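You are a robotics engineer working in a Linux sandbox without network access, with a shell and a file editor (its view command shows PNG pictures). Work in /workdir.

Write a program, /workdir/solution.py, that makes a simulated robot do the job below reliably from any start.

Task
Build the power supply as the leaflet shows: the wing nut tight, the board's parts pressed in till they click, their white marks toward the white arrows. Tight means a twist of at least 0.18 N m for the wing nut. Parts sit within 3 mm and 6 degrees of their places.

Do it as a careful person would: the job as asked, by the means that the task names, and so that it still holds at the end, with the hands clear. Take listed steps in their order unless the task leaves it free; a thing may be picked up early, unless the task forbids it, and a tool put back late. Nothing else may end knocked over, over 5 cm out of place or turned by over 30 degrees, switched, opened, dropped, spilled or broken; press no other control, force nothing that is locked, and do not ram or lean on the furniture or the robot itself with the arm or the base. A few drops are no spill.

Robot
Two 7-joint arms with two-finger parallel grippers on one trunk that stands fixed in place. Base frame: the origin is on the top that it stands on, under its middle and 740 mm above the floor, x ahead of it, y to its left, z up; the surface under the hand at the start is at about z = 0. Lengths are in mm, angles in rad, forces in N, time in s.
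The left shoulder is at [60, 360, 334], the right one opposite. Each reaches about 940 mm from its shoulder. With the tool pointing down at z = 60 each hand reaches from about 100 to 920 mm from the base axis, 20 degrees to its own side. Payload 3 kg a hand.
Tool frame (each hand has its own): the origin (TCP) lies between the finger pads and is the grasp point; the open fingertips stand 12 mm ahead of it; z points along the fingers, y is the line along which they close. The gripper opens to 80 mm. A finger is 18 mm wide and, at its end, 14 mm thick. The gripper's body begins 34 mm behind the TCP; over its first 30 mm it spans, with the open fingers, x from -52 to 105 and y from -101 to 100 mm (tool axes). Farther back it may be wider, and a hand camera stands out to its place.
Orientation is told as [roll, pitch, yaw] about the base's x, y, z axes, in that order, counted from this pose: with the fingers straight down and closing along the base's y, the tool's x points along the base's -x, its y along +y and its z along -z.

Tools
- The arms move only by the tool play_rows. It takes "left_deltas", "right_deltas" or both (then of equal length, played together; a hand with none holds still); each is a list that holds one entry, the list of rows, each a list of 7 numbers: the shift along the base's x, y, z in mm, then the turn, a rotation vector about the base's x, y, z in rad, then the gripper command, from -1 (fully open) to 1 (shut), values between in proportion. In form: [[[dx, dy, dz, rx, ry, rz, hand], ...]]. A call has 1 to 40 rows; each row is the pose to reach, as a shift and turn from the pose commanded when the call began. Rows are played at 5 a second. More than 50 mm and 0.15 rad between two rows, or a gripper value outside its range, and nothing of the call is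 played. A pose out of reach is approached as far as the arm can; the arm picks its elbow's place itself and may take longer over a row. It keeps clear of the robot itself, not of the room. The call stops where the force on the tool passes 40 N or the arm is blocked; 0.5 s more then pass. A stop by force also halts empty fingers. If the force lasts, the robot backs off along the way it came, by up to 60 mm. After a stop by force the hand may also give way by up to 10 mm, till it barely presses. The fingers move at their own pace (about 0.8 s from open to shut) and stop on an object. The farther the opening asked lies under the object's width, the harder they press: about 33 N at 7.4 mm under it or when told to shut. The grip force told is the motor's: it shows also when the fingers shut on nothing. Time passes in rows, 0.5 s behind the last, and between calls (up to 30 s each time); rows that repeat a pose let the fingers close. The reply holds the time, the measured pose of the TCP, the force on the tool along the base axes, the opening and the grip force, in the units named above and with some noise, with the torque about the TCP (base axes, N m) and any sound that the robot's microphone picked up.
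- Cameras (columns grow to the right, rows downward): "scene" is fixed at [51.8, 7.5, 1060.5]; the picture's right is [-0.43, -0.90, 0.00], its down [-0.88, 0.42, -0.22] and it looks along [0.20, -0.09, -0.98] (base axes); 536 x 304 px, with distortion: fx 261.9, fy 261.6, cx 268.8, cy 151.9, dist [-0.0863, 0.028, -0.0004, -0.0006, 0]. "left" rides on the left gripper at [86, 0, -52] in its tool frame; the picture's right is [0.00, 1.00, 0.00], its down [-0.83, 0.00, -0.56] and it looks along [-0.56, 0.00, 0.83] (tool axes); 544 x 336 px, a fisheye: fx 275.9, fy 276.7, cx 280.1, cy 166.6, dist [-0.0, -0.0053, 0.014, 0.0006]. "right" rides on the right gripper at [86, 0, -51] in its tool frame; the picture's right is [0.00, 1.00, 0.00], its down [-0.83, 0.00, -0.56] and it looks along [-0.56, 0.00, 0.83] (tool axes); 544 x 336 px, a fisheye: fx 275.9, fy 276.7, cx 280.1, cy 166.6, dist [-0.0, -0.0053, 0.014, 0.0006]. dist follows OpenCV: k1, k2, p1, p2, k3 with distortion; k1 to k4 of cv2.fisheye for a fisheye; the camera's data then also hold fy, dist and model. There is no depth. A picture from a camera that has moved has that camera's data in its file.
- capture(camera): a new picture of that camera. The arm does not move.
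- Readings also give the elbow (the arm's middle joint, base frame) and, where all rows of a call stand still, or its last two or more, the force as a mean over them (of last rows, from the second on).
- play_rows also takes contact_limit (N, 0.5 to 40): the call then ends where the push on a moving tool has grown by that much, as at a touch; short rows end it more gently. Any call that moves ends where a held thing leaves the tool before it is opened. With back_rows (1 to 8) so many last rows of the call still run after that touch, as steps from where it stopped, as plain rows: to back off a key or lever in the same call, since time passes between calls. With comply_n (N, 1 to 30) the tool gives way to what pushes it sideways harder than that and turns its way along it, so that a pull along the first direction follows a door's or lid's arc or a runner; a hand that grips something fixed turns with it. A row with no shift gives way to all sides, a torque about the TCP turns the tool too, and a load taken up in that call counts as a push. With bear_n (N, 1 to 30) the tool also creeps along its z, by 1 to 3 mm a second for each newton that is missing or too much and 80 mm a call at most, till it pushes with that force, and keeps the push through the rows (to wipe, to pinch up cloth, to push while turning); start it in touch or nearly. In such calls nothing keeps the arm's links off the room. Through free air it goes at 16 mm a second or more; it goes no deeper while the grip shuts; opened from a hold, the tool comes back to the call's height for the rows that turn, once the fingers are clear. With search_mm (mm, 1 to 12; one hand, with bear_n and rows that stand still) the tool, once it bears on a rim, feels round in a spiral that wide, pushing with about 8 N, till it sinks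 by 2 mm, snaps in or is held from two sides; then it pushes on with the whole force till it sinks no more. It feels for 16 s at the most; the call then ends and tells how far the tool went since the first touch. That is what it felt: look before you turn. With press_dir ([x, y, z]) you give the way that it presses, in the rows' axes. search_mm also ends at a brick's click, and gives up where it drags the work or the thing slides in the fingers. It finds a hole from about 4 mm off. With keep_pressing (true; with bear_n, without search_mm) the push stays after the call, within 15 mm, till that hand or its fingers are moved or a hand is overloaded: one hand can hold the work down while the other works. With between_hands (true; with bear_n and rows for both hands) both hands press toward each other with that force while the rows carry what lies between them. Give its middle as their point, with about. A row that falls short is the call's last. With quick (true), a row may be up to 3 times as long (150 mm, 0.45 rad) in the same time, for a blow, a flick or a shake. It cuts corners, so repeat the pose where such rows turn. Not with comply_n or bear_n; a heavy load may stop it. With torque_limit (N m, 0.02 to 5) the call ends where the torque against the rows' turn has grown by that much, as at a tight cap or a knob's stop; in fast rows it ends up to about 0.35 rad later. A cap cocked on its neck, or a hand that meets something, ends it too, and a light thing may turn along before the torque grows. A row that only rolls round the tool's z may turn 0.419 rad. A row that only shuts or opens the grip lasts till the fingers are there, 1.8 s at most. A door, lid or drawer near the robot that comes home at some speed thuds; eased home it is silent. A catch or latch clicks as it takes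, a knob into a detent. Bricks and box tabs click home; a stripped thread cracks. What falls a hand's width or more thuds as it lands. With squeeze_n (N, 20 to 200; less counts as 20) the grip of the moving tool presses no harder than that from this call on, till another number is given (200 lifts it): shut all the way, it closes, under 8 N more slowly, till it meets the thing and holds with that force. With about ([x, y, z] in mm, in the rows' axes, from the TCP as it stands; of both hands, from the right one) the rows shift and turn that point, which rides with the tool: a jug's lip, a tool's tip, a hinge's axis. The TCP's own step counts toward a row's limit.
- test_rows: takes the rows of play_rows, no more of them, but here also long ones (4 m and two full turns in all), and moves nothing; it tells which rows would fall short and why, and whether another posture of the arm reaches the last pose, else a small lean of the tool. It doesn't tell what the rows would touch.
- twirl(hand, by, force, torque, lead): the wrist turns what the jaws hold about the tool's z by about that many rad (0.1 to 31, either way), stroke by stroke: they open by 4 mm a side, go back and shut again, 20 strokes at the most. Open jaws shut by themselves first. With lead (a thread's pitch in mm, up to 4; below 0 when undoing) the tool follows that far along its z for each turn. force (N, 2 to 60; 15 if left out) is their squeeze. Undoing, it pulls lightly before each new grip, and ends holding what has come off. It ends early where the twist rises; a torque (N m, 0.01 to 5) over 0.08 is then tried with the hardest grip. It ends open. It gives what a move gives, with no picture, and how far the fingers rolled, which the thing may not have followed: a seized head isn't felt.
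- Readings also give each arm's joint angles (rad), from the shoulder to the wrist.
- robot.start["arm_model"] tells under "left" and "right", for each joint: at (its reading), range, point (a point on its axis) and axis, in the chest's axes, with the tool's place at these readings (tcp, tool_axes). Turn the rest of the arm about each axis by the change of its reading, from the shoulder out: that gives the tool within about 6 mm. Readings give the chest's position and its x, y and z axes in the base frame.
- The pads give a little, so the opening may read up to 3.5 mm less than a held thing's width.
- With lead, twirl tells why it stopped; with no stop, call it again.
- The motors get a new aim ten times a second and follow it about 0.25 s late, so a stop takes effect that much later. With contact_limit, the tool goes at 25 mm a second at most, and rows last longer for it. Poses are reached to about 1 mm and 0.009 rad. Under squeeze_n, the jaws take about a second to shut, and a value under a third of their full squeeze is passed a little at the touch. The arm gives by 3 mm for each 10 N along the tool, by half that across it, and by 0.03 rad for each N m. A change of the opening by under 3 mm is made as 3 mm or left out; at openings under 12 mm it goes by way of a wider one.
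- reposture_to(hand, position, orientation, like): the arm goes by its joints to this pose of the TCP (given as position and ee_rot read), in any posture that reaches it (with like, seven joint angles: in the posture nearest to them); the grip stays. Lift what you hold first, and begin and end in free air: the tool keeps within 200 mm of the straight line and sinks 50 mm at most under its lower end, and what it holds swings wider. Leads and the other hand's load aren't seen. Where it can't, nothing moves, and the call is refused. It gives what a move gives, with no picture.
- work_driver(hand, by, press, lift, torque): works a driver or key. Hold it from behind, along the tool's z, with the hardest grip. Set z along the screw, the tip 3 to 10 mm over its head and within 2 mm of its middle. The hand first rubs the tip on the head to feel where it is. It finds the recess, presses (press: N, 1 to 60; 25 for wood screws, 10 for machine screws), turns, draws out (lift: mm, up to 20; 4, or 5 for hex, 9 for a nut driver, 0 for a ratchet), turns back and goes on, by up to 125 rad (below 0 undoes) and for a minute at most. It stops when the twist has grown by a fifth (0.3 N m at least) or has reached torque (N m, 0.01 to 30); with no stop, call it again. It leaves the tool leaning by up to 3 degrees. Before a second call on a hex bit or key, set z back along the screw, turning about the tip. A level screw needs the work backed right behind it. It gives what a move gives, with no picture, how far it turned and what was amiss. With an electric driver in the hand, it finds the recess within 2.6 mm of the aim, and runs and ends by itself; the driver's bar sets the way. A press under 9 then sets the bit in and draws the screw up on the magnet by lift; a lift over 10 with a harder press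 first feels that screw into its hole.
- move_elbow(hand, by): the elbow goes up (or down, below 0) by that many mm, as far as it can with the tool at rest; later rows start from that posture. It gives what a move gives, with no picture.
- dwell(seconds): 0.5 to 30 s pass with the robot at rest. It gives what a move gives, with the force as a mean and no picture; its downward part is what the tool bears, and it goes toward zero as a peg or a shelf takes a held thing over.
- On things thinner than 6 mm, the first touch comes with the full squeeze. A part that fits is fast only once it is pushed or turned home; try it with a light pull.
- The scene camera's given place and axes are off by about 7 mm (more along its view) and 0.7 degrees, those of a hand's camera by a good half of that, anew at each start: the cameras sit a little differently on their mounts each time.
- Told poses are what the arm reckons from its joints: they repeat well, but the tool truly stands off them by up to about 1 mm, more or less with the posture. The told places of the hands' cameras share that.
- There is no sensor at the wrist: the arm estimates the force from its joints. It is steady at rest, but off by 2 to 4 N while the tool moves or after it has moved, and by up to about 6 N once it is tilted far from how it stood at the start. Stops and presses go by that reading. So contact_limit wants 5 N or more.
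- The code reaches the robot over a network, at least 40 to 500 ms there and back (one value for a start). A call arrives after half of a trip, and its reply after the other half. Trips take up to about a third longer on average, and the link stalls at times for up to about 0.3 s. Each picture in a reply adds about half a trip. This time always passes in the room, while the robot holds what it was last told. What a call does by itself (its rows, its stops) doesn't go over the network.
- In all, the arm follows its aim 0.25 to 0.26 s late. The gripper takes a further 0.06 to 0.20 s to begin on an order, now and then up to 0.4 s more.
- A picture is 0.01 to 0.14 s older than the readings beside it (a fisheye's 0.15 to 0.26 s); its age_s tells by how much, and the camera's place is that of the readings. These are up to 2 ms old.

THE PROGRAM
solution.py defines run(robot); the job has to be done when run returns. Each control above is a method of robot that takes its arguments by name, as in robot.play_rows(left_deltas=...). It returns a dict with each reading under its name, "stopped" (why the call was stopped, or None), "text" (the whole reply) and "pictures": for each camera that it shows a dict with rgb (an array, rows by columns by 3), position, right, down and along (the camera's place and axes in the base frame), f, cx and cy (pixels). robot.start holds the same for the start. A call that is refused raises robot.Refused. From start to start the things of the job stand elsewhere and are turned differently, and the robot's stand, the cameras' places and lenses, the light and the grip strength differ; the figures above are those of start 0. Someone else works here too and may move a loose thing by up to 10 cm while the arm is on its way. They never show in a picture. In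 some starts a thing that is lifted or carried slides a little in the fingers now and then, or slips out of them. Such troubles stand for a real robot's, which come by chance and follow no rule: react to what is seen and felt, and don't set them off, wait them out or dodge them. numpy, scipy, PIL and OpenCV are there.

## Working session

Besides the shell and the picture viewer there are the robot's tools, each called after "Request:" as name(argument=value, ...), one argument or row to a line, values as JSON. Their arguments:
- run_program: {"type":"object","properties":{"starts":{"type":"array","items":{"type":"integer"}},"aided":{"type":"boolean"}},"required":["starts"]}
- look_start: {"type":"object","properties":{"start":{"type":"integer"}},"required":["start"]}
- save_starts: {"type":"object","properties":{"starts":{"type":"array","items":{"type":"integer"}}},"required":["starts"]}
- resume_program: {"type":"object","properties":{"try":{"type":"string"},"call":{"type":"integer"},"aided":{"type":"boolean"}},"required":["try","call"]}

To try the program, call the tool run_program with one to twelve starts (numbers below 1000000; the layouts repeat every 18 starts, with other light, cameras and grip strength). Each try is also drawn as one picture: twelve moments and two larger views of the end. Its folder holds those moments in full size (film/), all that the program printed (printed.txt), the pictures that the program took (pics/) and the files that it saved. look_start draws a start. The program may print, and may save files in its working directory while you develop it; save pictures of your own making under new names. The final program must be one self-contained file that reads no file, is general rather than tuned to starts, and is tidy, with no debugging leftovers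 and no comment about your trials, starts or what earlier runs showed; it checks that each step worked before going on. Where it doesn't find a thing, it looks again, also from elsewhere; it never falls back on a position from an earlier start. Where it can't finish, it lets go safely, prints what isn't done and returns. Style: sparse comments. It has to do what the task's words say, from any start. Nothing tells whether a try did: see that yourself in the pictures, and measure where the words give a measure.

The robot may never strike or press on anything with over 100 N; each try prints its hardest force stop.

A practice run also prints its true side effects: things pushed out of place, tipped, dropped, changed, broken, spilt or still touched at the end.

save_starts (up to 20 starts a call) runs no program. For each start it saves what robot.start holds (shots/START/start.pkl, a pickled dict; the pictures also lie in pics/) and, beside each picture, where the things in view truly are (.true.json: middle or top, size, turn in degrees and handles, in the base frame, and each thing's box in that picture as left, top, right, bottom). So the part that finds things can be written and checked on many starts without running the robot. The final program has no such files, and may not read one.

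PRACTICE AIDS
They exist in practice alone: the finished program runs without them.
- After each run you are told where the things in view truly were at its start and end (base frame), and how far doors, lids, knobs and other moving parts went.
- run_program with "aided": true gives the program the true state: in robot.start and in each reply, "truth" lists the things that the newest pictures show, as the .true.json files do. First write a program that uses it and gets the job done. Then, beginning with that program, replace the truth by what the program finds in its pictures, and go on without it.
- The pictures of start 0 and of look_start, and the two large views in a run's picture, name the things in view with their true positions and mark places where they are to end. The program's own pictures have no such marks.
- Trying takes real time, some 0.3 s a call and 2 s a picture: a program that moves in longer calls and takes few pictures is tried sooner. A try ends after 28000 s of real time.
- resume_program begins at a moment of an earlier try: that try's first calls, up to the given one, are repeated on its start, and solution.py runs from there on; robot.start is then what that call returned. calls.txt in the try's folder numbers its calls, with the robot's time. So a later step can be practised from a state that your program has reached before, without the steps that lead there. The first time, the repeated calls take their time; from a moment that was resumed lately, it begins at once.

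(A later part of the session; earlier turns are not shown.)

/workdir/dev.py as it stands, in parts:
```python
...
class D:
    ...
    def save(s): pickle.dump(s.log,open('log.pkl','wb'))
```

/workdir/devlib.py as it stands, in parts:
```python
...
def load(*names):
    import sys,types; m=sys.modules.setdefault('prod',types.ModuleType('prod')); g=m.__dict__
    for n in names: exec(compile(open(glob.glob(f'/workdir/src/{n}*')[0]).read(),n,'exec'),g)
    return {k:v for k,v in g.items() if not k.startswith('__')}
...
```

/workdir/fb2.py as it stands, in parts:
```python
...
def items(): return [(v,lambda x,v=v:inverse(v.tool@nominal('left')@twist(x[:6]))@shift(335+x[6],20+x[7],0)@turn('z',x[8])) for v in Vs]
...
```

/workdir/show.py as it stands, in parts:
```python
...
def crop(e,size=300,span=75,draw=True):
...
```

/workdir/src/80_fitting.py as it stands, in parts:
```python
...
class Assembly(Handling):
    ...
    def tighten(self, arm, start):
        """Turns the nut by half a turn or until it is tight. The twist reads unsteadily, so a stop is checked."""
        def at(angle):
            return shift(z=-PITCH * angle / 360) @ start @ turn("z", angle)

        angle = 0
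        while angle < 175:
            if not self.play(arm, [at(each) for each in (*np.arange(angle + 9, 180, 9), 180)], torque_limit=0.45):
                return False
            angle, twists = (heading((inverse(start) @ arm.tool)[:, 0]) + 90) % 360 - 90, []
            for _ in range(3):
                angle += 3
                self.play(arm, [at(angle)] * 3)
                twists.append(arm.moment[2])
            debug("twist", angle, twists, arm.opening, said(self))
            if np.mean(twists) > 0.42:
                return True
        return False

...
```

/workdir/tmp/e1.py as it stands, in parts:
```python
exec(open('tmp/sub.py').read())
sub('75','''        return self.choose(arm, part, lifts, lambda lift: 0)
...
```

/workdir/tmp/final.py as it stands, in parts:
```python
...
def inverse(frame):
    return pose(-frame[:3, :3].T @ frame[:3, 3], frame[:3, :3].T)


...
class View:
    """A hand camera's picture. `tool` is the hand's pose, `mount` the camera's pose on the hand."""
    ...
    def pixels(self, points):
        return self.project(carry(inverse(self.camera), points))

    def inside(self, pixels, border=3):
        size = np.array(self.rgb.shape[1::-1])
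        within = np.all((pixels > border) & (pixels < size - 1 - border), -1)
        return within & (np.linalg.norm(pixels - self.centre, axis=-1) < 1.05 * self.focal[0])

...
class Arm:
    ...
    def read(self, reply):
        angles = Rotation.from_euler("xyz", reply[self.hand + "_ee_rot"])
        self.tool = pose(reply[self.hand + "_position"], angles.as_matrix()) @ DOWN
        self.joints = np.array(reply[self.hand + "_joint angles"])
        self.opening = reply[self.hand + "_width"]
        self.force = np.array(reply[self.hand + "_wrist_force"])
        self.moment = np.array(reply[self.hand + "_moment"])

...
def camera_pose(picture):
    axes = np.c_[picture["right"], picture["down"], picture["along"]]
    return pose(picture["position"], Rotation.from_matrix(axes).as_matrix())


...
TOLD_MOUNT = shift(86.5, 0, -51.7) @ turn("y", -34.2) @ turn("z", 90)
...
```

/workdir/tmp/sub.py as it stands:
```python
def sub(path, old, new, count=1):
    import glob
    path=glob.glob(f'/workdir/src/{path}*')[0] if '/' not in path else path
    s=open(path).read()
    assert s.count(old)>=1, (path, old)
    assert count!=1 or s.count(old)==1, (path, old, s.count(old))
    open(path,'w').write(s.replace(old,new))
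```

```bash
cd /workdir && python - <<'E'
exec(open('tmp/sub.py').read())
sub('80','if np.mean(twists) > 0.42:','if np.mean(twists) > 0.52:')
E
grep -n -B14 -A12 "met something" runs/041_start47/dbg.txt | cut -c1-250; grep " board " runs/041_start47/dbg.txt | cut -c1-90 | awk '{print NR": "$0}' | head -50
```

```text
192-  . inspect capacitor 2 0.81 1.72 [111.1  -61.71  12.34] 89.35 (array([ 0.1 ,  0.29, -0.66]), 112.0, 90)
193-  . choice right (0, 91, -100) 4.34 2.72
194-  . plan plan_handover right (0, 91, -100) [  0.04  -2.46 -15.43] 0.03 37
195-  . close_in 26 0.83 1.8 [-0.41 -0.03  0.2   0.26 -0.13  0.01] (array([-0.36,  0.33, -0.64]), 112.0, 90)
196-  . close_in 0 0.83 0.71 [-0.72 -0.    0.2  -0.27  0.3  -0.03] (array([-0.64,  0.21, -0.67]), 112.0, 90)
197-  . close_in None 0.78 0.6 [-0.8  -0.26 -0.15 -0.21  0.23  0.06] (array([-0.6 , -0.15, -0.42]), 112.0, 90)
198-  . grip 23.6 24 [-0.38 -0.24  0.25 -0.09 -0.13  0.  ] 35.4
199-  . load 23.6 0.89 0.89  [ 0.    0.14 -0.08] 0.47 [-0.25  0.16  0.06] 0.47 (array([-0.23,  0.1 , -0.14]), 30.0, 90)
200-  . handover 2.02 (0, -29, 0) [-0.  0. 13.] 0.0 [385.39 -13.74 253.12]
201-  . refused right [ 1.3   0.11 -0.23  2.71 -2.48 -0.27  1.64] [ 0.99 -0.39 -0.32  2.79 -2.39 -0.03  0.94] [-1.26 -0.15 -0.03  2.05 -0.01  1.2   0.  ] [77.15]
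202-  . HEARD ['heard: thud', 'stopped (right hand): the held thing left the tool; the commanded pose is now the measured one']
203-  . SLIPPED ['heard: thud', 'stopped (right hand): the held thing left the tool; the commanded pose is now the measured one'] [288.7 -70.1 235.2]
204-  . TROUBLE it slipped out of the jaws
205-  . reposture off right stopped (right hand): the held thing left the tool; the commanded pose is now the measured one (410.89924806079665, 76.22242894984903) [ 0.77 -0.08 -0.11  0.25 -0.78 -0.41  0.29] [ 0.23 -0.31 -0.23  2.55 -1.56  0.38  0.59]
206:  . TROUBLE the arm met something on its way
207-  . board 58420.27
208-  . leaflet 45816.91
209-  . holder 10816.47
210-  . card 0.87
211-  . 0 [144.05 -31.16] 755.21 [755.21] [755.21]
212-  . locate [(1.27, 0.79, 89), (0.31, 0.31, 90), (0.22, 0.27, 180), (1.06, 0.78, 88), (0.57, 0.47, 119), (0.74, 0.6, 98), (0.37, 0.33, 114), (0.7, 0.57, 97)]
213-  . locate [(1.27, 0.79, 89), (0.18, 0.16, 90), (0.21, 0.25, 180), (1.06, 0.78, 88), (0.6, 0.49, 112), (0.47, 0.44, 149), (0.46, 0.48, 118), (0.42, 0.37, 135)]
214-  . inspect capacitor 2 0.79 1.57 [143.99 -32.26  12.38] 88.86 (array([-0.01, -0.26, -0.62]), -72.0, 90)
215-  . locate [(1.22, 0.77, 89), (0.38, 0.3, 91), (0.16, 0.22, 0), (1.03, 0.75, 89), (0.58, 0.56, 99), (1.03, 0.76, 89), (1.03, 0.76, 89), (0.29, 0.33, 123)]
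216-  . inspect capacitor 2 0.77 1.54 [143.94 -32.23  12.68] 89.23 (array([-0.06, -0.23, -0.32]), -72.0, 90)
217-  . choice right (0, 29, 110) 1.33 3.21
218-  . choice right (0, 29, 120) 1.57 3.91
1:   . board 57180.51
2:   . board 56976.67
3:   . board 0.91 [ 0.06 -0.67 -0.15 -0.17 -0.01  0.22]
4:   . board 0.82 [ 0.48  0.05 -0.02  0.05  0.01 -0.03]
5:   . board 0.84 [-0.38  0.31 -0.87  0.01 -0.01  0.  ]
6:   . board 0.91 [ 0.23 -0.24  0.55  0.02 -0.08  0.05]
7:   . board 0.88 [-0.16  0.11  0.14 -0.04  0.06 -0.02]
8:   . board 0.86 [ 0.34 -0.08  0.05  0.01  0.02  0.01]
9:   . board 0.91 [ 0.2  -0.15 -0.03 -0.01 -0.07  0.1 ]
10:   . board 0.81 [-0.25 -0.05  0.12  0.05  0.02 -0.14]
11:   . board 0.9 [-1.05 -3.99 -0.16 -0.08  0.02  0.25]
12:   . board 0.87 [-0.04 -0.19 -0.02  0.12 -0.08  0.11]
13:   . board 0.83 [-0.25 -1.9   0.1   0.16 -0.22 -0.07]
14:   . board 0.91 [-0.67  0.68  0.28 -0.01  0.38 -0.22]
15:   . board 0.88 [ 0.13 -0.02  0.21  0.04  0.09 -0.  ]
16:   . board 0.91 [-0.01 -0.01 -0.2  -0.01 -0.01 -0.  ]
17:   . board 0.91 [ 0.   -0.05  0.05 -0.02  0.02 -0.01]
18:   . board 58420.27
19:   . board 0.91 [ 0.16  0.28  0.04  0.01  0.06 -0.05]
20:   . board 0.89 [ 0.2   0.15  0.03 -0.04 -0.03  0.13]
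21:   . board 0.91 [-0.02 -0.3  -0.14  0.03  0.08  0.  ]
22:   . board 0.91 [-0.04 -0.    0.01 -0.01  0.01 -0.01]
23:   . board 0.87 [ 0.61 -0.11  0.15  0.14 -0.17 -0.08]
24:   . board 0.91 [ 0.09  0.36 -0.1  -0.09 -0.08  0.01]
25:   . board 0.87 [-0.12 -0.51 -0.02  0.01  0.01 -0.05]
26:   . board 0.87 [-0.01  0.11  0.01 -0.02  0.01  0.01]
27:   . board 0.89 [ 0.52  0.16  0.42 -0.09  0.08 -0.18]
28:   . board 0.91 [-0.3   0.03 -0.22 -0.13  0.03  0.2 ]
29:   . board 0.89 [-0.46 -1.15  0.39 -0.23  0.09  0.34]
30:   . board 0.88 [ 0.21  0.71 -0.24  0.16 -0.1   0.  ]
31:   . board 0.89 [ 0.24 -0.07 -0.13  0.1  -0.04 -0.03]
32:   . board 0.89 [-0.05  0.05  0.05  0.02 -0.07  0.02]
33:   . board 0.87 [-0.1  -0.4  -0.26  0.01 -0.02 -0.14]
34:   . board 0.77 [-0.17 -0.35 -0.12 -0.08 -0.    0.11]
35:   . board 0.85 [ 0.06  0.66 -0.08  0.02 -0.01  0.01]
36:   . board 0.85 [-0.06  0.01 -0.   -0.04 -0.01 -0.01]
37:   . board 0.85 [-0.16 -0.22  0.09 -0.02  0.17 -0.15]
38:   . board 0.8 [-0.44  0.04 -0.02  0.01 -0.02 -0.06]
39:   . board 0.87 [ 2.04  0.63  0.13 -0.02  0.01  0.03]
40:   . board 0.88 [-0.02  0.02  0.1  -0.02  0.    0.  ]
41:   . board 56552.19
42:   . board 0.92 [ 0.64 -0.08 -0.33  0.14 -0.14  0.12]
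43:   . board 0.85 [-0.55  0.94  0.47 -0.05  0.07  0.06]
44:   . board 0.92 [ 0.2   0.19 -0.02  0.05 -0.09  0.03]
45:   . board 0.92 [ 0.27 -0.96 -0.15  0.01 -0.05 -0.02]
46:   . board 0.85 [ 0.36  0.4   0.34  0.17  0.16 -0.25]
47:   . board 0.75 [-0.28 -0.23 -0.1   0.04  0.14  0.21]
48:   . board 0.83 [-0.19 -0.24 -0.12 -0.13 -0.03 -0.23]
49:   . board 0.83 [ 0.    0.13 -0.09 -0.02  0.01  0.01]
```

```bash
cd /workdir && python fin.py && cp solution.py old/final_c.py && rm -rf old/src13b && cp -r src old/src13c && sed -n '/    def fit(self/,/    def height/p;/    def press(self/,/    def align_mark/p;/    def stands_proud/,$p' solution.py
```

```text
lines 2624 unused [] long []
odds_table {'row'}
    def fit(self, arm, home, postures):
        load, part, kind = arm.load, arm.load.part, arm.load.part.kind
        in_board = inverse(self.board) @ home

        def goal(height):
            return self.board @ shift(z=height) @ in_board @ inverse(load.held)

        if not self.reach(arm, [goal(kind.travel + 50)], postures):
            load.misfits += 1
            raise Trouble("the hand does not get above its socket")
        try:
            for height in (5, 3):
                self.sight(arm, self.check_load(arm))
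                if self.room_at_home(part, goal(0), load.width)[0] < -1:
                    load.misfits += 1
                    raise Trouble("the fingers have no room at its socket")
                self.move(arm, goal(kind.travel + height))
        except Lost:
            if arm.load:
                self.stand_back()
                self.take_stock(self.overview(0))
            raise
        self.clicked = False
        seated = {"nut": self.screw, "seat": self.thread, "toroid": self.thread, "disc": self.thread}.get(part.name, self.press)
        if not seated(arm, goal):
            self.glide(arm, goal(kind.travel + 30), 10)
            raise Trouble("it did not go home")
        arm.load, part.fitted = None, in_board
        grip, opening = arm.aim, self.room_at_home(part, goal(0), load.width)[1]
        self.let_go(arm, opening)
        if part.socket != "stud" and self.stands_proud(arm, part):
            self.move(arm, shift(z=12) @ grip, 15)
            self.glide(arm, grip, 3, contact_limit=8)
            self.jaws(arm, 0)
            self.push(arm, part, goal)
            self.let_go(arm, opening)
        if part.name != "nut":
            self.verify(arm, part)

    def let_go(self, arm, opening):
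        self.jaws(arm, opening)
        self.glide(arm, shift(z=20) @ arm.aim, 10)
        self.glide(arm, shift(z=50) @ arm.aim)

    def height(self, arm):
    def press(self, arm, goal):
        load = arm.load
        if load.spins_freely and not load.shows_mark:
            self.align_mark(arm, goal)
        self.lower(arm, goal, -2, 20)
        for _ in range(2):
            if self.height(arm) < load.part.kind.travel - 1.5 or self.clicked:
                self.push(arm, load.part, goal)
            if self.clicked and self.height(arm) < 1.6:
                break
        if self.clicked:
            return True
        depth = self.height(arm)
        if not self.glide(arm, shift(z=8) @ arm.aim, 1, contact_limit=10) and depth < 2.5:
            self.glide(arm, goal(depth), 1, contact_limit=10)
            return True
        if depth < 2.5 and any(turned[2, 2] < 0 for turned in load.part.kind.alike):
            self.glide(arm, goal(load.part.kind.travel + 30), 5)
            if inverse(load.held)[2, 2] < 0:
                load.held = load.held @ INVERTED
            load.part.tried = True
            raise Trouble("it is the wrong end up")
        return self.misfit(arm)

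    def push(self, arm, part, goal):
        self.play(arm, [arm.aim] * 10, bear_n=30, press_dir=[0, 0, -1])
        self.relieve(arm)
        if part.name == "card" and self.clicked:
            self.straighten(arm, goal)

    def straighten(self, arm, goal):
        """Takes back what the arm gave sideways under the push, since the card leans with it in its slot."""
        across = self.board[:3, 0]
        for _ in range(3):
            drift = (arm.tool - goal(0))[:3, 3] @ across
            if abs(drift) > 1.2 and abs(arm.force @ across) < 13:
                self.glide(arm, shift(*-drift * across) @ arm.aim, 0.5)

    def align_mark(self, arm, goal):
    def stands_proud(self, arm, part):
        """Looks whether the part is in its socket but not right down."""
        view = self.look(arm)
        self.sight(arm, view)
        place = self.board @ part.fitted
        found, share = refine(hide([view], self.in_the_way(part)), part.kind.shape, place,
                              (0.4, 0.4, 3, 0.02, 0.02, 0.02), (6, 4, 2), "other")
        return share > 0.45 and (found - place)[2, 3] > 1.4

    def verify(self, arm, part):
        """Looks whether the part sits in its place; if it does not seem so, from other sides too."""
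        views, kind = [self.look(arm)], part.kind
        self.sight(arm, views[0])
        place = self.board @ part.fitted
        for again in (False, True):
            views = self.close_views(part, place)[0] if again else hide(views, self.in_the_way(part))
            found, share = refine(views, kind.shape, place, (1, 1, 2, 0.02, 0.02, 0.03), (6, 4, 2), "other")
            distance, angle = gap(place, read_marks(views, kind, found, MARK_MARGIN))
            if share > 0.45 and distance < 3 and (angle < 6 or kind.round):
                return
        if share < 0.35 and not self.clicked:
            part.fitted = None
            raise Lost("it is not in its place")
        part.fault = f"seems {distance:.0f} mm and {angle:.0f} degrees off its place"


MOST_STEPS, MOST_STROKES, PITCH = 24, 34, 0.8


def run(robot):
    Assembly(robot).build()
```

Request:
run_program(
  starts=[78,79,80,81,82,83],
)

```text
start 78: the program ran to its end; ended at 1358 s after 784 calls; force stops 0; side effects: none; picture: runs/042_start78/film.png
truly, at the start (base frame, mm): transformer seat middle [324.0, 280.0, 8.0], turned 96.0 degrees; toroid transformer middle [468.0, 117.0, 14.0], turned 2.0 degrees; clamp disc middle [281.0, 155.0, 8.0], turned 129.0 degrees; wing nut middle [505.0, 262.0, 7.0], turned -94.0 degrees; can capacitor middle [475.0, -100.0, 13.0], turned -162.0 degrees; can capacitor middle [436.0, -535.0, 13.0], turned -134.0 degrees; regulator card middle [291.0, -369.0, 35.0], turned -91.0 degrees; heat sink middle [188.0, -112.0, 11.0], turned -29.0 degrees; cartridge fuse middle [350.0, -468.0, 5.0], turned -77.0 degrees; plug-in relay middle [357.0, -592.0, 14.0], turned 65.0 degrees; pointer knob middle [488.0, -379.0, 10.0],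 turned -71.0 degrees; terminal plug middle [254.0, -530.0, 8.0], turned 105.0 degrees; power supply leaflet middle [617.0, -63.0, 133.0], turned -89.0 degrees; parts holder middle [294.0, -397.0, 11.0], turned -91.0 degrees; power supply chassis middle [335.0, -80.0, 30.0], turned -90.0 degrees
truly, at the end (base frame, mm): transformer seat middle [336.0, 32.0, 16.0], turned -25.0 degrees; toroid transformer middle [336.0, 32.0, 26.0], turned -26.0 degrees; clamp disc middle [335.0, 32.0, 41.0], turned 99.0 degrees; wing nut middle [335.0, 32.0, 57.0], turned -58.0 degrees; can capacitor middle [371.0, -46.0, 40.0], turned -90.0 degrees; can capacitor middle [371.0, -98.0, 40.0], turned -90.0 degrees; regulator card middle [369.0, -150.0, 41.0], turned -90.0 degrees; heat sink middle [371.0, -204.0, 31.0], turned 90.0 degrees; cartridge fuse middle [299.0, -45.0, 30.0], turned -90.0 degrees; plug-in relay middle [299.0, -98.0, 36.0], turned -89.0 degrees; pointer knob middle [299.0, -150.0, 35.0], turned -88.0 degrees; terminal plug middle [299.0, -204.0, 31.0], turned -90.0 degrees; dial plate middle [345.0, 1020.0, 24.0], turned -180.0 degrees; peg board middle [345.0, 965.0, 11.0], turned -90.0 degrees
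The power supply is built.

start 79: the program ran to its end; ended at 1345 s after 766 calls; force stops 0; side effects: none; picture: runs/042_start79/film.png
truly, at the start (base frame, mm): transformer seat middle [318.0, 323.0, 8.0], turned -49.0 degrees; toroid transformer middle [511.0, 280.0, 14.0], turned 80.0 degrees; clamp disc middle [520.0, 18.0, 8.0], turned -156.0 degrees; wing nut middle [406.0, 229.0, 7.0], turned 41.0 degrees; can capacitor middle [520.0, -375.0, 13.0], turned 55.0 degrees; can capacitor middle [211.0, 0.0, 13.0], turned -83.0 degrees; regulator card middle [422.0, -278.0, 35.0], turned -93.0 degrees; heat sink middle [535.0, -186.0, 11.0], turned 18.0 degrees; cartridge fuse middle [292.0, -335.0, 5.0], turned 38.0 degrees; plug-in relay middle [463.0, -274.0, 18.0], turned -7.0 degrees; pointer knob middle [621.0, -328.0, 10.0], turned -149.0 degrees; terminal plug middle [290.0, -387.0, 8.0], turned 120.0 degrees; power supply leaflet middle [674.0, 0.0, 133.0], turned -90.0 degrees; parts holder middle [423.0, -306.0, 11.0], turned -93.0 degrees; power supply chassis middle [385.0, 20.0, 30.0], turned -90.0 degrees
truly, at the end (base frame, mm): transformer seat middle [386.0, 131.0, 16.0], turned -166.0 degrees; toroid transformer middle [386.0, 131.0, 26.0], turned -7.0 degrees; clamp disc middle [386.0, 131.0, 41.0], turned -155.0 degrees; wing nut middle [385.0, 132.0, 57.0], turned -113.0 degrees; can capacitor middle [421.0, 2.0, 40.0], turned -90.0 degrees; regulator card middle [419.0, -50.0, 41.0], turned -90.0 degrees; heat sink middle [421.0, -104.0, 31.0], turned 90.0 degrees; cartridge fuse middle [349.0, 55.0, 30.0], turned -90.0 degrees; plug-in relay middle [349.0, 2.0, 36.0], turned -90.0 degrees;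 pointer knob middle [349.0, -50.0, 35.0], turned -90.0 degrees; terminal plug middle [349.0, -105.0, 31.0], turned -90.0 degrees
The power supply is built.

start 80: the program ran to its end; ended at 2070 s after 1035 calls; force stops 1, the hardest at 40 N; side effects: none; picture: runs/042_start80/film.png
truly, at the start (base frame, mm): transformer seat middle [105.0, 240.0, 8.0], turned 71.0 degrees; toroid transformer middle [356.0, 388.0, 14.0], turned 101.0 degrees; clamp disc middle [523.0, 229.0, 8.0], turned 156.0 degrees; wing nut middle [546.0, 353.0, 7.0], turned 16.0 degrees; can capacitor middle [73.0, -196.0, 13.0], turned 125.0 degrees; can capacitor middle [173.0, -281.0, 13.0], turned 105.0 degrees; regulator card middle [257.0, -267.0, 35.0], turned -90.0 degrees; heat sink middle [367.0, -266.0, 11.0], turned -99.0 degrees; cartridge fuse middle [306.0, -314.0, 5.0], turned -61.0 degrees; plug-in relay middle [269.0, -424.0, 19.0], turned -78.0 degrees; pointer knob middle [529.0, -375.0, 10.0], turned 44.0 degrees; terminal plug middle [174.0, -142.0, 8.0], turned -157.0 degrees; power supply leaflet middle [559.0, -47.0, 133.0], turned -84.0 degrees; parts holder middle [260.0, -295.0, 11.0], turned -90.0 degrees; power supply chassis middle [285.0, 20.0, 30.0], turned -90.0 degrees
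truly, at the end (base frame, mm): transformer seat middle [285.0, 132.0, 16.0], turned 62.0 degrees; toroid transformer middle [286.0, 132.0, 26.0], turned -103.0 degrees; clamp disc middle [285.0, 131.0, 41.0], turned 2.0 degrees; wing nut middle [284.0, 131.0, 57.0], turned 55.0 degrees; can capacitor middle [321.0, 2.0, 40.0], turned -90.0 degrees; can capacitor middle [321.0, 54.0, 40.0], turned -90.0 degrees; regulator card middle [318.0, -51.0, 41.0], turned -90.0 degrees; heat sink middle [321.0, -104.0, 31.0], turned 90.0 degrees; cartridge fuse middle [248.0, 54.0, 30.0], turned 90.0 degrees; plug-in relay middle [249.0, 1.0, 36.0], turned -90.0 degrees; pointer knob middle [249.0, -51.0, 35.0], turned -89.0 degrees; terminal plug middle [249.0, -105.0, 32.0], turned -90.0 degrees
The power supply is built.

start 81: the program ran to its end; ended at 1850 s after 972 calls; force stops 0; side effects: none; picture: runs/042_start81/film.png
truly, at the start (base frame, mm): transformer seat middle [497.0, 267.0, 8.0], turned 163.0 degrees; toroid transformer middle [165.0, -53.0, 14.0], turned -157.0 degrees; clamp disc middle [407.0, 179.0, 8.0], turned -177.0 degrees; can capacitor middle [200.0, -370.0, 13.0], turned -2.0 degrees; can capacitor middle [526.0, -211.0, 13.0], turned -94.0 degrees; regulator card middle [372.0, -384.0, 35.0], turned -89.0 degrees; heat sink middle [209.0, -532.0, 11.0], turned -147.0 degrees; cartridge fuse middle [452.0, -378.0, 5.0], turned 35.0 degrees; plug-in relay middle [516.0, -404.0, 14.0], turned 123.0 degrees; pointer knob middle [182.0, -261.0, 10.0], turned 102.0 degrees; terminal plug middle [344.0, -499.0, 13.0], turned -2.0 degrees; power supply leaflet middle [667.0, -59.0, 133.0], turned -87.0 degrees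; parts holder middle [375.0, -412.0, 11.0], turned -89.0 degrees; power supply chassis middle [385.0, -80.0, 30.0], turned -90.0 degrees
truly, at the end (base frame, mm): transformer seat middle [386.0, 32.0, 16.0], turned 73.0 degrees; toroid transformer middle [386.0, 32.0, 26.0], turned -97.0 degrees; clamp disc middle [386.0, 32.0, 41.0], turned 122.0 degrees; wing nut middle [386.0, 33.0, 57.0], turned 101.0 degrees; can capacitor middle [422.0, -97.0, 40.0], turned -90.0 degrees; can capacitor middle [422.0, -45.0, 40.0], turned -90.0 degrees; regulator card middle [419.0, -149.0, 41.0], turned -90.0 degrees; heat sink middle [422.0, -203.0, 31.0], turned 90.0 degrees; cartridge fuse middle [350.0, -45.0, 30.0], turned 90.0 degrees; plug-in relay middle [350.0, -98.0, 36.0], turned -90.0 degrees; pointer knob middle [350.0, -150.0, 35.0], turned -90.0 degrees; terminal plug middle [350.0, -204.0, 31.0], turned -90.0 degrees
The power supply is built.

start 82: the program ran to its end; ended at 1490 s after 727 calls; force stops 0; side effects: none; picture: runs/042_start82/film.png
truly, at the start (base frame, mm): transformer seat middle [289.0, 243.0, 8.0], turned 62.0 degrees; toroid transformer middle [307.0, 341.0, 14.0], turned -161.0 degrees; clamp disc middle [457.0, 49.0, 8.0], turned 3.0 degrees; wing nut middle [610.0, 217.0, 7.0], turned 166.0 degrees; can capacitor middle [147.0, -120.0, 13.0], turned 42.0 degrees; can capacitor middle [434.0, -301.0, 13.0], turned -147.0 degrees; regulator card middle [247.0, -361.0, 35.0], turned -60.0 degrees; heat sink middle [406.0, -243.0, 11.0], turned -11.0 degrees; cartridge fuse middle [504.0, -272.0, 5.0], turned 175.0 degrees; plug-in relay middle [242.0, -232.0, 14.0], turned 61.0 degrees; pointer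 knob middle [448.0, -169.0, 10.0], turned -166.0 degrees; terminal plug middle [452.0, -506.0, 8.0], turned -44.0 degrees; power supply leaflet middle [617.0, -35.0, 133.0], turned -90.0 degrees; parts holder middle [264.0, -384.0, 11.0], turned -60.0 degrees; power supply chassis middle [335.0, -30.0, 30.0], turned -90.0 degrees
truly, at the end (base frame, mm): transformer seat middle [336.0, 82.0, 16.0], turned -58.0 degrees; toroid transformer middle [336.0, 82.0, 26.0], turned 51.0 degrees; clamp disc middle [335.0, 81.0, 41.0], turned -22.0 degrees; wing nut middle [335.0, 82.0, 57.0], turned -102.0 degrees; can capacitor middle [371.0, 4.0, 40.0], turned -90.0 degrees; can capacitor middle [371.0, -48.0, 40.0], turned -90.0 degrees; regulator card middle [369.0, -100.0, 41.0], turned -90.0 degrees; heat sink middle [371.0, -154.0, 31.0], turned 90.0 degrees; cartridge fuse middle [299.0, 4.0, 30.0], turned 90.0 degrees; plug-in relay middle [299.0, -48.0, 36.0], turned -90.0 degrees; pointer knob middle [299.0, -100.0, 35.0], turned -91.0 degrees; terminal plug middle [299.0, -154.0, 31.0], turned -90.0 degrees
The power supply is built.

start 83: the program ran to its end; ended at 1559 s after 837 calls; force stops 1, the hardest at 40 N; side effects: none; picture: runs/042_start83/film.png
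truly, at the start (base frame, mm): transformer seat middle [525.0, 260.0, 8.0], turned 55.0 degrees; toroid transformer middle [150.0, 177.0, 14.0], turned -3.0 degrees; clamp disc middle [325.0, 247.0, 8.0], turned -71.0 degrees; wing nut middle [345.0, 452.0, 7.0], turned 176.0 degrees; can capacitor middle [111.0, -62.0, 13.0], turned 112.0 degrees; can capacitor middle [122.0, -153.0, 13.0], turned -40.0 degrees; regulator card middle [257.0, -267.0, 35.0], turned -90.0 degrees; heat sink middle [411.0, -208.0, 11.0], turned -119.0 degrees; cartridge fuse middle [432.0, -95.0, 5.0], turned 48.0 degrees; plug-in relay middle [187.0, -221.0, 14.0], turned 88.0 degrees; pointer knob middle [322.0, -353.0, 10.0], turned -1.0 degrees; terminal plug middle [310.0, -278.0, 8.0], turned 8.0 degrees; power supply leaflet middle [562.0, -74.0, 133.0], turned -90.0 degrees; power supply chassis middle [285.0, 20.0, 30.0], turned -90.0 degrees; parts holder middle [260.0, -295.0, 11.0], turned -90.0 degrees
truly, at the end (base frame, mm): transformer seat middle [286.0, 130.0, 16.0], turned -7.0 degrees; toroid transformer middle [287.0, 130.0, 26.0], turned -90.0 degrees; clamp disc middle [286.0, 130.0, 41.0], turned -161.0 degrees; wing nut middle [285.0, 130.0, 57.0], turned 135.0 degrees; can capacitor middle [321.0, 52.0, 40.0], turned -90.0 degrees; can capacitor middle [321.0, 0.0, 40.0], turned -90.0 degrees; regulator card middle [319.0, -52.0, 41.0], turned -91.0 degrees; heat sink middle [321.0, -106.0, 31.0], turned -91.0 degrees; cartridge fuse middle [249.0, 52.0, 30.0], turned 90.0 degrees; plug-in relay middle [249.0, 0.0, 36.0], turned -90.0 degrees; pointer knob middle [249.0, -52.0, 35.0], turned -89.0 degrees; terminal plug middle [249.0, -106.0, 31.0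], turned -90.0 degrees
The power supply is built.
```

```bash
cd /workdir; ls runs/042_start79/film; cat > tmp/endcheck.py <<'E'
import sys,json,glob,numpy as np
from PIL import Image
G={'__name__':'x'}; exec(open('old/final_c.py').read(),G); globals().update({k:v for k,v in G.items() if k!='__name__'})
run=sys.argv[1]; spot=np.array(eval(sys.argv[2]),float)
fs=sorted(glob.glob(f'runs/{run}/pics/*.png'),key=lambda f:int(f.split('/')[-1].split('_')[0]))
out=[]
for f in fs[::-1]:
    j=json.load(open(f[:-4]+'.json')); p=Image.open(f).convert('RGB'); j['rgb']=np.array(p)
    v=View(j,'right',camera_pose(j)@inverse(TOLD_MOUNT),TOLD_MOUNT,40)
    px=v.pixels(spot[None])[0]; d=np.linalg.norm(spot-j['position'])
    if v.inside(px[None],45)[0] and d<260 and px[1]<215:
        w=int(276*45/d); out.append(p.crop((int(px[0])-w,int(px[1])-w,int(px[0])+w,int(px[1])+w)).resize((330,330),Image.BICUBIC)); print(f.split('/')[-1],end=' ')
    if len(out)==4: break
im=Image.new('RGB',(1320,330))
for k,p in enumerate(out): im.paste(p,(330*k,0))
im.save('tmp/a.png')
E
python tmp/endcheck.py 042_start79 "(421,54,40)"
```

```text
00_0s.png
01_42s.png
02_82s.png
03_143s.png
04_206s.png
05_307s.png
06_491s.png
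07_679s.png
08_884s.png
09_1035s.png
10_1210s.png
11_1345s.png
786_right.png 719_left.png 718_left.png 708_left.png 
```

View /workdir/tmp/a.png

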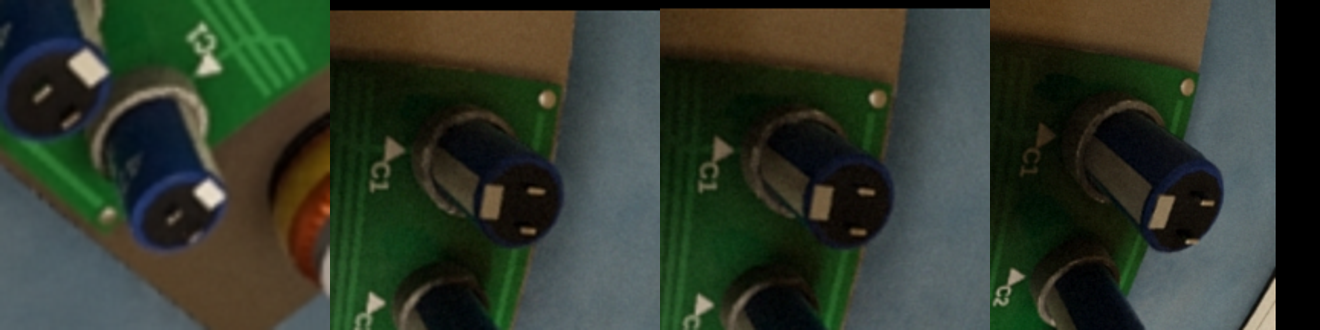

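View /workdir/runs/042_start79/film.png

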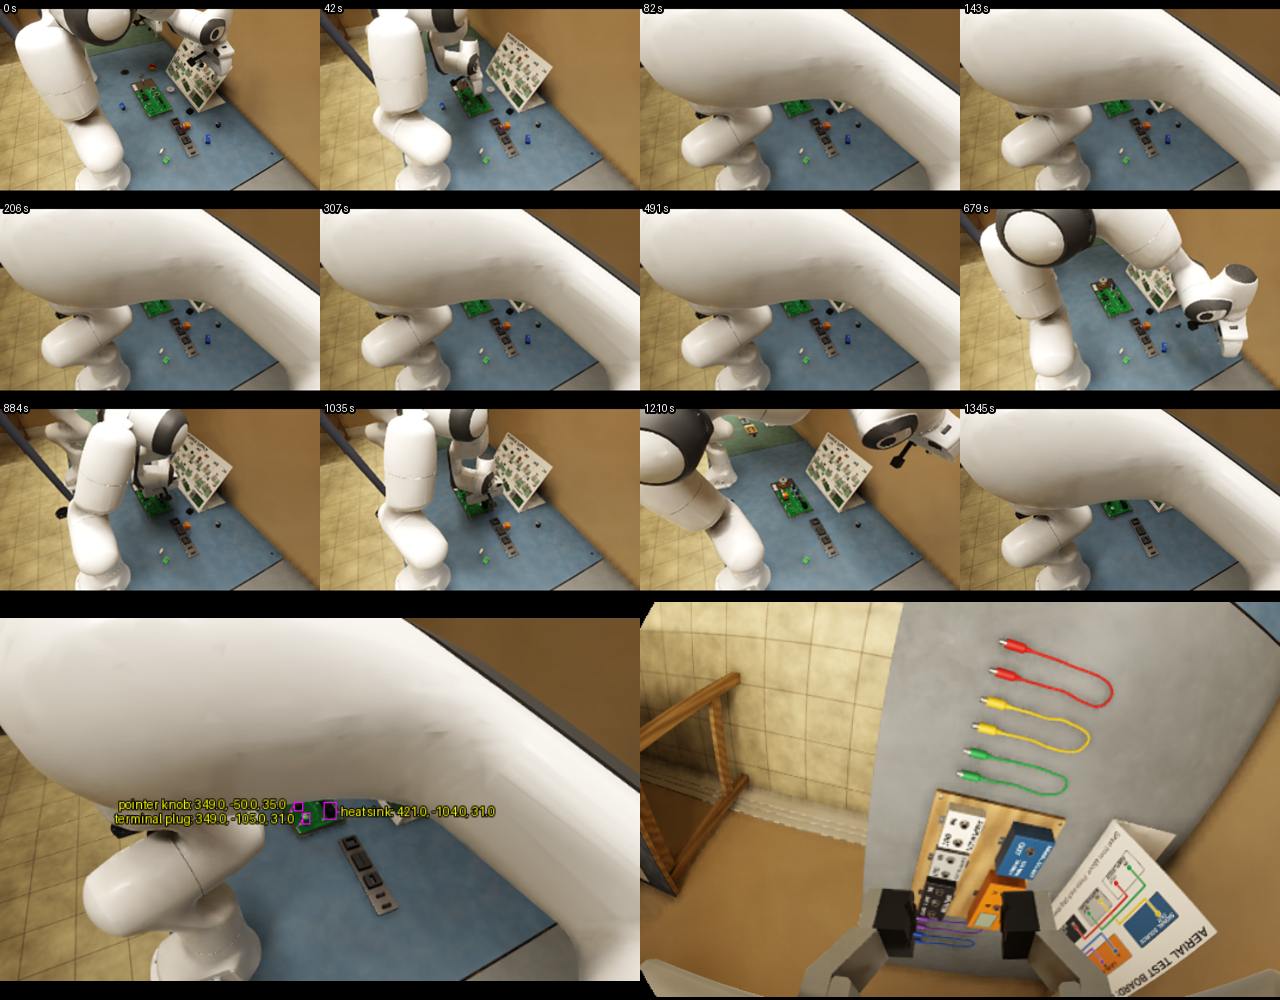

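Request:
run_program(
  starts=[84,85,86,87,88,89],
)

```text
start 84: the program ran to its end; ended at 1423 s after 806 calls; force stops 0; side effects: none; picture: runs/043_start84/film.png
truly, at the start (base frame, mm): transformer seat middle [470.0, 257.0, 8.0], turned 76.0 degrees; toroid transformer middle [147.0, 75.0, 14.0], turned -115.0 degrees; clamp disc middle [305.0, 338.0, 8.0], turned 49.0 degrees; wing nut middle [305.0, 224.0, 7.0], turned -91.0 degrees; can capacitor middle [405.0, -196.0, 13.0], turned 121.0 degrees; can capacitor middle [403.0, -269.0, 13.0], turned 99.0 degrees; regulator card middle [307.0, -267.0, 35.0], turned -90.0 degrees; heat sink middle [207.0, -125.0, 11.0], turned -81.0 degrees; cartridge fuse middle [251.0, -306.0, 5.0], turned -82.0 degrees; plug-in relay middle [448.0, 80.0, 14.0], turned 104.0 degrees; pointer knob middle [417.0, -381.0, 10.0], turned 138.0 degrees; terminal plug middle [446.0, -35.0, 8.0], turned 164.0 degrees; power supply leaflet middle [617.0, -26.0, 133.0], turned -92.0 degrees; power supply chassis middle [335.0, 20.0, 30.0], turned -90.0 degrees; parts holder middle [310.0, -295.0, 11.0], turned -90.0 degrees
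truly, at the end (base frame, mm): transformer seat middle [335.0, 129.0, 16.0], turned 16.0 degrees; toroid transformer middle [335.0, 129.0, 26.0], turned 156.0 degrees; clamp disc middle [334.0, 129.0, 41.0], turned -99.0 degrees; wing nut middle [334.0, 130.0, 57.0], turned 7.0 degrees; can capacitor middle [370.0, 0.0, 40.0], turned -90.0 degrees; regulator card middle [368.0, -52.0, 41.0], turned -90.0 degrees; heat sink middle [371.0, -106.0, 31.0], turned 90.0 degrees; cartridge fuse middle [298.0, 52.0, 30.0], turned 90.0 degrees; plug-in relay middle [298.0, -1.0, 36.0], turned -90.0 degrees; pointer knob middle [299.0, -53.0, 35.0], turned -87.0 degrees; terminal plug middle [299.0, -106.0, 31.0], turned -90.0 degrees
The power supply is built.

start 85: the program ran to its end; ended at 1630 s after 852 calls; force stops 2, the hardest at 40 N; side effects: none; picture: runs/043_start85/film.png
truly, at the start (base frame, mm): transformer seat middle [237.0, 163.0, 8.0], turned 129.0 degrees; toroid transformer middle [376.0, 171.0, 14.0], turned -98.0 degrees; clamp disc middle [153.0, 58.0, 8.0], turned 165.0 degrees; wing nut middle [519.0, 315.0, 7.0], turned -152.0 degrees; can capacitor middle [344.0, -284.0, 13.0], turned 46.0 degrees; can capacitor middle [395.0, -559.0, 13.0], turned -10.0 degrees; regulator card middle [263.0, -384.0, 35.0], turned -85.0 degrees; heat sink middle [378.0, -369.0, 11.0], turned -92.0 degrees; cartridge fuse middle [446.0, -439.0, 5.0], turned 117.0 degrees; plug-in relay middle [159.0, -60.0, 14.0], turned -71.0 degrees; pointer knob middle [460.0, -337.0, 10.0], turned -156.0 degrees; terminal plug middle [245.0, -576.0, 8.0], turned 158.0 degrees; power supply leaflet middle [527.0, -35.0, 133.0], turned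 -88.0 degrees; power supply chassis middle [285.0, -80.0, 30.0], turned -90.0 degrees; parts holder middle [268.0, -412.0, 11.0], turned -85.0 degrees
truly, at the end (base frame, mm): transformer seat middle [286.0, 33.0, 16.0], turned 38.0 degrees; toroid transformer middle [286.0, 33.0, 26.0], turned -127.0 degrees; clamp disc middle [286.0, 33.0, 41.0], turned 73.0 degrees; wing nut middle [286.0, 34.0, 57.0], turned 58.0 degrees; can capacitor middle [322.0, -44.0, 40.0], turned -90.0 degrees; can capacitor middle [321.0, -96.0, 40.0], turned -91.0 degrees; regulator card middle [319.0, -148.0, 41.0], turned -91.0 degrees; heat sink middle [321.0, -202.0, 31.0], turned -90.0 degrees; cartridge fuse middle [250.0, -44.0, 30.0], turned -90.0 degrees; plug-in relay middle [249.0, -96.0, 36.0], turned -91.0 degrees; pointer knob middle [249.0, -148.0, 35.0], turned -90.0 degrees; terminal plug middle [249.0, -203.0, 31.0], turned -90.0 degrees
The power supply is built.

start 86: the program ran to its end; ended at 2034 s after 1103 calls; force stops 0; side effects: none; picture: runs/043_start86/film.png
truly, at the start (base frame, mm): transformer seat middle [62.0, 188.0, 8.0], turned 59.0 degrees; toroid transformer middle [406.0, 319.0, 14.0], turned 89.0 degrees; clamp disc middle [423.0, 141.0, 8.0], turned 14.0 degrees; wing nut middle [264.0, 247.0, 7.0], turned -141.0 degrees; can capacitor middle [314.0, -419.0, 13.0], turned -78.0 degrees; can capacitor middle [405.0, -414.0, 13.0], turned -91.0 degrees; regulator card middle [198.0, -308.0, 35.0], turned -78.0 degrees; heat sink middle [301.0, -192.0, 11.0], turned -132.0 degrees; cartridge fuse middle [451.0, -232.0, 5.0], turned -152.0 degrees; plug-in relay middle [405.0, -62.0, 14.0], turned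 -43.0 degrees; pointer knob middle [391.0, -185.0, 10.0], turned 109.0 degrees; terminal plug middle [179.0, -171.0, 8.0], turned -141.0 degrees; power supply leaflet middle [579.0, 89.0, 133.0], turned -90.0 degrees; power supply chassis middle [285.0, 20.0, 30.0], turned -90.0 degrees
truly, at the end (base frame, mm): toroid transformer middle [286.0, 129.0, 26.0], turned 59.0 degrees; clamp disc middle [285.0, 129.0, 41.0], turned -18.0 degrees; wing nut middle [285.0, 128.0, 57.0], turned -144.0 degrees; can capacitor middle [320.0, -2.0, 40.0], turned -90.0 degrees; can capacitor middle [320.0, 50.0, 40.0], turned -90.0 degrees; regulator card middle [318.0, -54.0, 43.0], turned -90.0 degrees; heat sink middle [320.0, -108.0, 31.0], turned -91.0 degrees; cartridge fuse middle [248.0, 51.0, 30.0], turned 90.0 degrees; plug-in relay middle [248.0, -1.0, 36.0], turned -91.0 degrees; pointer knob middle [248.0, -53.0, 35.0], turned -89.0 degrees; terminal plug middle [248.0, -108.0, 31.0], turned -91.0 degrees
The power supply is built.

start 87: the program ran to its end; ended at 2530 s after 1151 calls; force stops 0; side effects: none; picture: runs/043_start87/film.png
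truly, at the start (base frame, mm): transformer seat middle [295.0, 305.0, 8.0], turned 165.0 degrees; toroid transformer middle [413.0, 280.0, 14.0], turned -100.0 degrees; clamp disc middle [303.0, 452.0, 8.0], turned -46.0 degrees; wing nut middle [429.0, 376.0, 7.0], turned 95.0 degrees; can capacitor middle [544.0, -381.0, 13.0], turned -24.0 degrees; can capacitor middle [184.0, -280.0, 13.0], turned -9.0 degrees; regulator card middle [385.0, -315.0, 35.0], turned -88.0 degrees; heat sink middle [284.0, -277.0, 11.0], turned 175.0 degrees; cartridge fuse middle [514.0, -293.0, 5.0], turned -86.0 degrees; plug-in relay middle [263.0, -97.0, 14.0], turned 102.0 degrees; pointer knob middle [559.0, -205.0, 10.0], turned -125.0 degrees; terminal plug middle [349.0, -438.0, 9.0], turned 63.0 degrees; power supply leaflet middle [628.0, 118.0, 133.0], turned -92.0 degrees; power supply chassis middle [385.0, 20.0, 30.0], turned -90.0 degrees; parts holder middle [389.0, -343.0, 11.0], turned -88.0 degrees
truly, at the end (base frame, mm): transformer seat middle [385.0, 132.0, 16.0], turned 78.0 degrees; toroid transformer middle [385.0, 132.0, 26.0], turned -98.0 degrees; clamp disc middle [384.0, 132.0, 41.0], turned 163.0 degrees; wing nut middle [384.0, 132.0, 57.0], turned 132.0 degrees; can capacitor middle [420.0, 54.0, 40.0], turned -90.0 degrees; can capacitor middle [420.0, 2.0, 40.0], turned -91.0 degrees; regulator card middle [418.0, -50.0, 41.0], turned -90.0 degrees; heat sink middle [421.0, -104.0, 31.0], turned -90.0 degrees; cartridge fuse middle [348.0, 55.0, 30.0], turned 90.0 degrees; plug-in relay middle [348.0, 2.0, 36.0], turned -90.0 degrees; pointer knob middle [349.0, -50.0, 35.0], turned -88.0 degrees; terminal plug middle [349.0, -104.0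, 31.0], turned -90.0 degrees
The power supply is built.

start 88: the program ran to its end; ended at 1593 s after 736 calls; force stops 0; side effects: none; picture: runs/043_start88/film.png
truly, at the start (base frame, mm): transformer seat middle [285.0, 374.0, 8.0], turned 159.0 degrees; toroid transformer middle [467.0, 280.0, 14.0], turned -99.0 degrees; clamp disc middle [492.0, 385.0, 8.0], turned 162.0 degrees; wing nut middle [384.0, 234.0, 7.0], turned -22.0 degrees; can capacitor middle [433.0, -270.0, 13.0], turned 168.0 degrees; can capacitor middle [442.0, 76.0, 13.0], turned -166.0 degrees; regulator card middle [274.0, -266.0, 35.0], turned -92.0 degrees; heat sink middle [554.0, -196.0, 11.0], turned -77.0 degrees; cartridge fuse middle [464.0, -327.0, 5.0], turned 164.0 degrees; plug-in relay middle [463.0, -63.0, 14.0], turned -98.0 degrees; pointer knob middle [420.0, -460.0, 10.0], turned -151.0 degrees; terminal plug middle [321.0, -218.0, 8.0], turned 150.0 degrees; power supply leaflet middle [618.0, 96.0, 133.0], turned -90.0 degrees; power supply chassis middle [335.0, 20.0, 30.0], turned -90.0 degrees
truly, at the end (base frame, mm): transformer seat middle [336.0, 132.0, 16.0], turned -51.0 degrees; toroid transformer middle [336.0, 131.0, 26.0], turned -158.0 degrees; clamp disc middle [336.0, 132.0, 41.0], turned 99.0 degrees; wing nut middle [335.0, 132.0, 57.0], turned 124.0 degrees; can capacitor middle [371.0, 2.0, 40.0], turned -89.0 degrees; can capacitor middle [371.0, 54.0, 40.0], turned -90.0 degrees; regulator card middle [369.0, -50.0, 41.0], turned -90.0 degrees; heat sink middle [371.0, -104.0, 31.0], turned -90.0 degrees; cartridge fuse middle [299.0, 55.0, 30.0], turned -90.0 degrees; plug-in relay middle [299.0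, 2.0, 36.0], turned -90.0 degrees; pointer knob middle [299.0, -50.0, 35.0], turned -87.0 degrees; terminal plug middle [299.0, -104.0, 31.0], turned -90.0 degrees
The power supply is built.

start 89: the program ran to its end; ended at 1748 s after 839 calls; force stops 0; side effects: none; picture: runs/043_start89/film.png
truly, at the start (base frame, mm): transformer seat middle [548.0, 364.0, 8.0], turned 52.0 degrees; toroid transformer middle [190.0, 65.0, 14.0], turned 58.0 degrees; clamp disc middle [407.0, 184.0, 8.0], turned 60.0 degrees; wing nut middle [502.0, 115.0, 7.0], turned 100.0 degrees; can capacitor middle [531.0, -111.0, 13.0], turned -102.0 degrees; can capacitor middle [580.0, -485.0, 13.0], turned -127.0 degrees; regulator card middle [353.0, -365.0, 35.0], turned -82.0 degrees; heat sink middle [254.0, -250.0, 11.0], turned 84.0 degrees; cartridge fuse middle [437.0, -440.0, 5.0], turned 13.0 degrees; plug-in relay middle [441.0, -330.0, 14.0], turned 150.0 degrees; pointer knob middle [189.0, -481.0, 10.0], turned -47.0 degrees; terminal plug middle [541.0, -240.0, 8.0], turned 134.0 degrees; power supply leaflet middle [681.0, -72.0, 133.0], turned -90.0 degrees; power supply chassis middle [385.0, -80.0, 30.0], turned -90.0 degrees; parts holder middle [360.0, -392.0, 11.0], turned -82.0 degrees
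truly, at the end (base frame, mm): transformer seat middle [383.0, 31.0, 16.0], turned -39.0 degrees; toroid transformer middle [383.0, 32.0, 26.0], turned 87.0 degrees; clamp disc middle [384.0, 32.0, 41.0], turned -32.0 degrees; wing nut middle [383.0, 32.0, 57.0], turned 51.0 degrees; can capacitor middle [420.0, -46.0, 40.0], turned -89.0 degrees; can capacitor middle [420.0, -98.0, 40.0], turned -87.0 degrees; regulator card middle [418.0, -150.0, 41.0], turned -90.0 degrees; heat sink middle [421.0, -204.0, 31.0], turned -90.0 degrees; cartridge fuse middle [348.0, -46.0, 30.0], turned 90.0 degrees; plug-in relay middle [348.0, -98.0, 36.0], turned -90.0 degrees; pointer knob middle [348.0, -150.0, 35.0], turned -88.0 degrees; terminal plug middle [349.0, -205.0, 31.0], turned -90.0 degrees
The power supply is built.
```

```bash
cd /workdir; cat > tmp/seq.py <<'E'
import sys,json,glob,numpy as np
run=sys.argv[1]; spot=np.array(eval(sys.argv[2]),float)
fs=sorted(glob.glob(f'runs/{run}/pics/*.json'),key=lambda f:int(f.split('/')[-1].split('_')[0]))
calls=[l.split() for l in open(f'runs/{run}/calls.txt')]
caps=[i for i,c in enumerate(calls) if c[3]=='capture']
fs=[f for f in fs if int(f.split('/')[-1].split('_')[0])>0]
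print(len(caps),len(fs))
near=[]
for i,f in zip(caps,fs):
    j=json.load(open(f)); R=np.array([j['right'],j['down'],j['along']]).T
    tcp=np.array(j['position'])+R@np.array([0,86.5*0.827-51.7*0.562,86.5*0.562+51.7*0.827])
    calls[i].append(f.split('/')[-1]+' '+str(np.round(tcp,1)))
    if np.linalg.norm(tcp[:2]-spot[:2])<25 and tcp[2]<160: near.append(i)
show=sorted({k for i in near for k in range(i-2,i+16) if k<len(calls)})
for k in show: print(calls[k][0],calls[k][1],round(float(calls[k][1])-float(calls[k-1][1]),1),*calls[k][3:])
E
python tmp/seq.py 043_start86 "(318,-54)"
```

```text
253 253
705 1335.0 0.1 capture 769_left.json [ 215.6 -304.2  130.8]
706 1337.4 2.4 reposture_to
707 1337.5 0.1 capture 771_left.json [323.2 -52.1 112.7]
708 1339.3 1.8 play_rows
709 1339.5 0.2 capture 773_left.json [323.  -52.2  66.6]
710 1341.1 1.6 play_rows
711 1342.5 1.4 play_rows
712 1349.2 6.7 play_rows
713 1350.3 1.1 play_rows
714 1352.9 2.6 play_rows
715 1354.2 1.3 play_rows
716 1356.8 2.6 play_rows
717 1358.0 1.2 play_rows
718 1360.1 2.1 play_rows
719 1361.1 1.0 play_rows
720 1362.5 1.4 play_rows
721 1363.7 1.2 play_rows
722 1365.0 1.3 play_rows
723 1365.1 0.1 capture 788_left.json [326.5 -53.4 126.5]
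724 1365.3 0.2 capture 789_left.json [326.6 -53.4 126.5]
725 1367.7 2.4 reposture_to
726 1369.6 1.9 reposture_to
727 1371.4 1.8 reposture_to
728 1373.3 1.9 reposture_to
729 1375.3 2.0 reposture_to
730 1377.2 1.9 reposture_to
731 1379.1 1.9 reposture_to
732 1381.2 2.1 reposture_to
733 1381.3 0.1 capture 798_right.json [ 296.6 -193.5   90.4]
734 1385.0 3.7 reposture_to
735 1388.5 3.5 reposture_to
736 1388.6 0.1 capture 801_right.json [ 307.2 -193.7   91. ]
737 1395.6 7.0 play_rows
738 1397.3 1.7 reposture_to
739 1399.7 2.4 reposture_to
```

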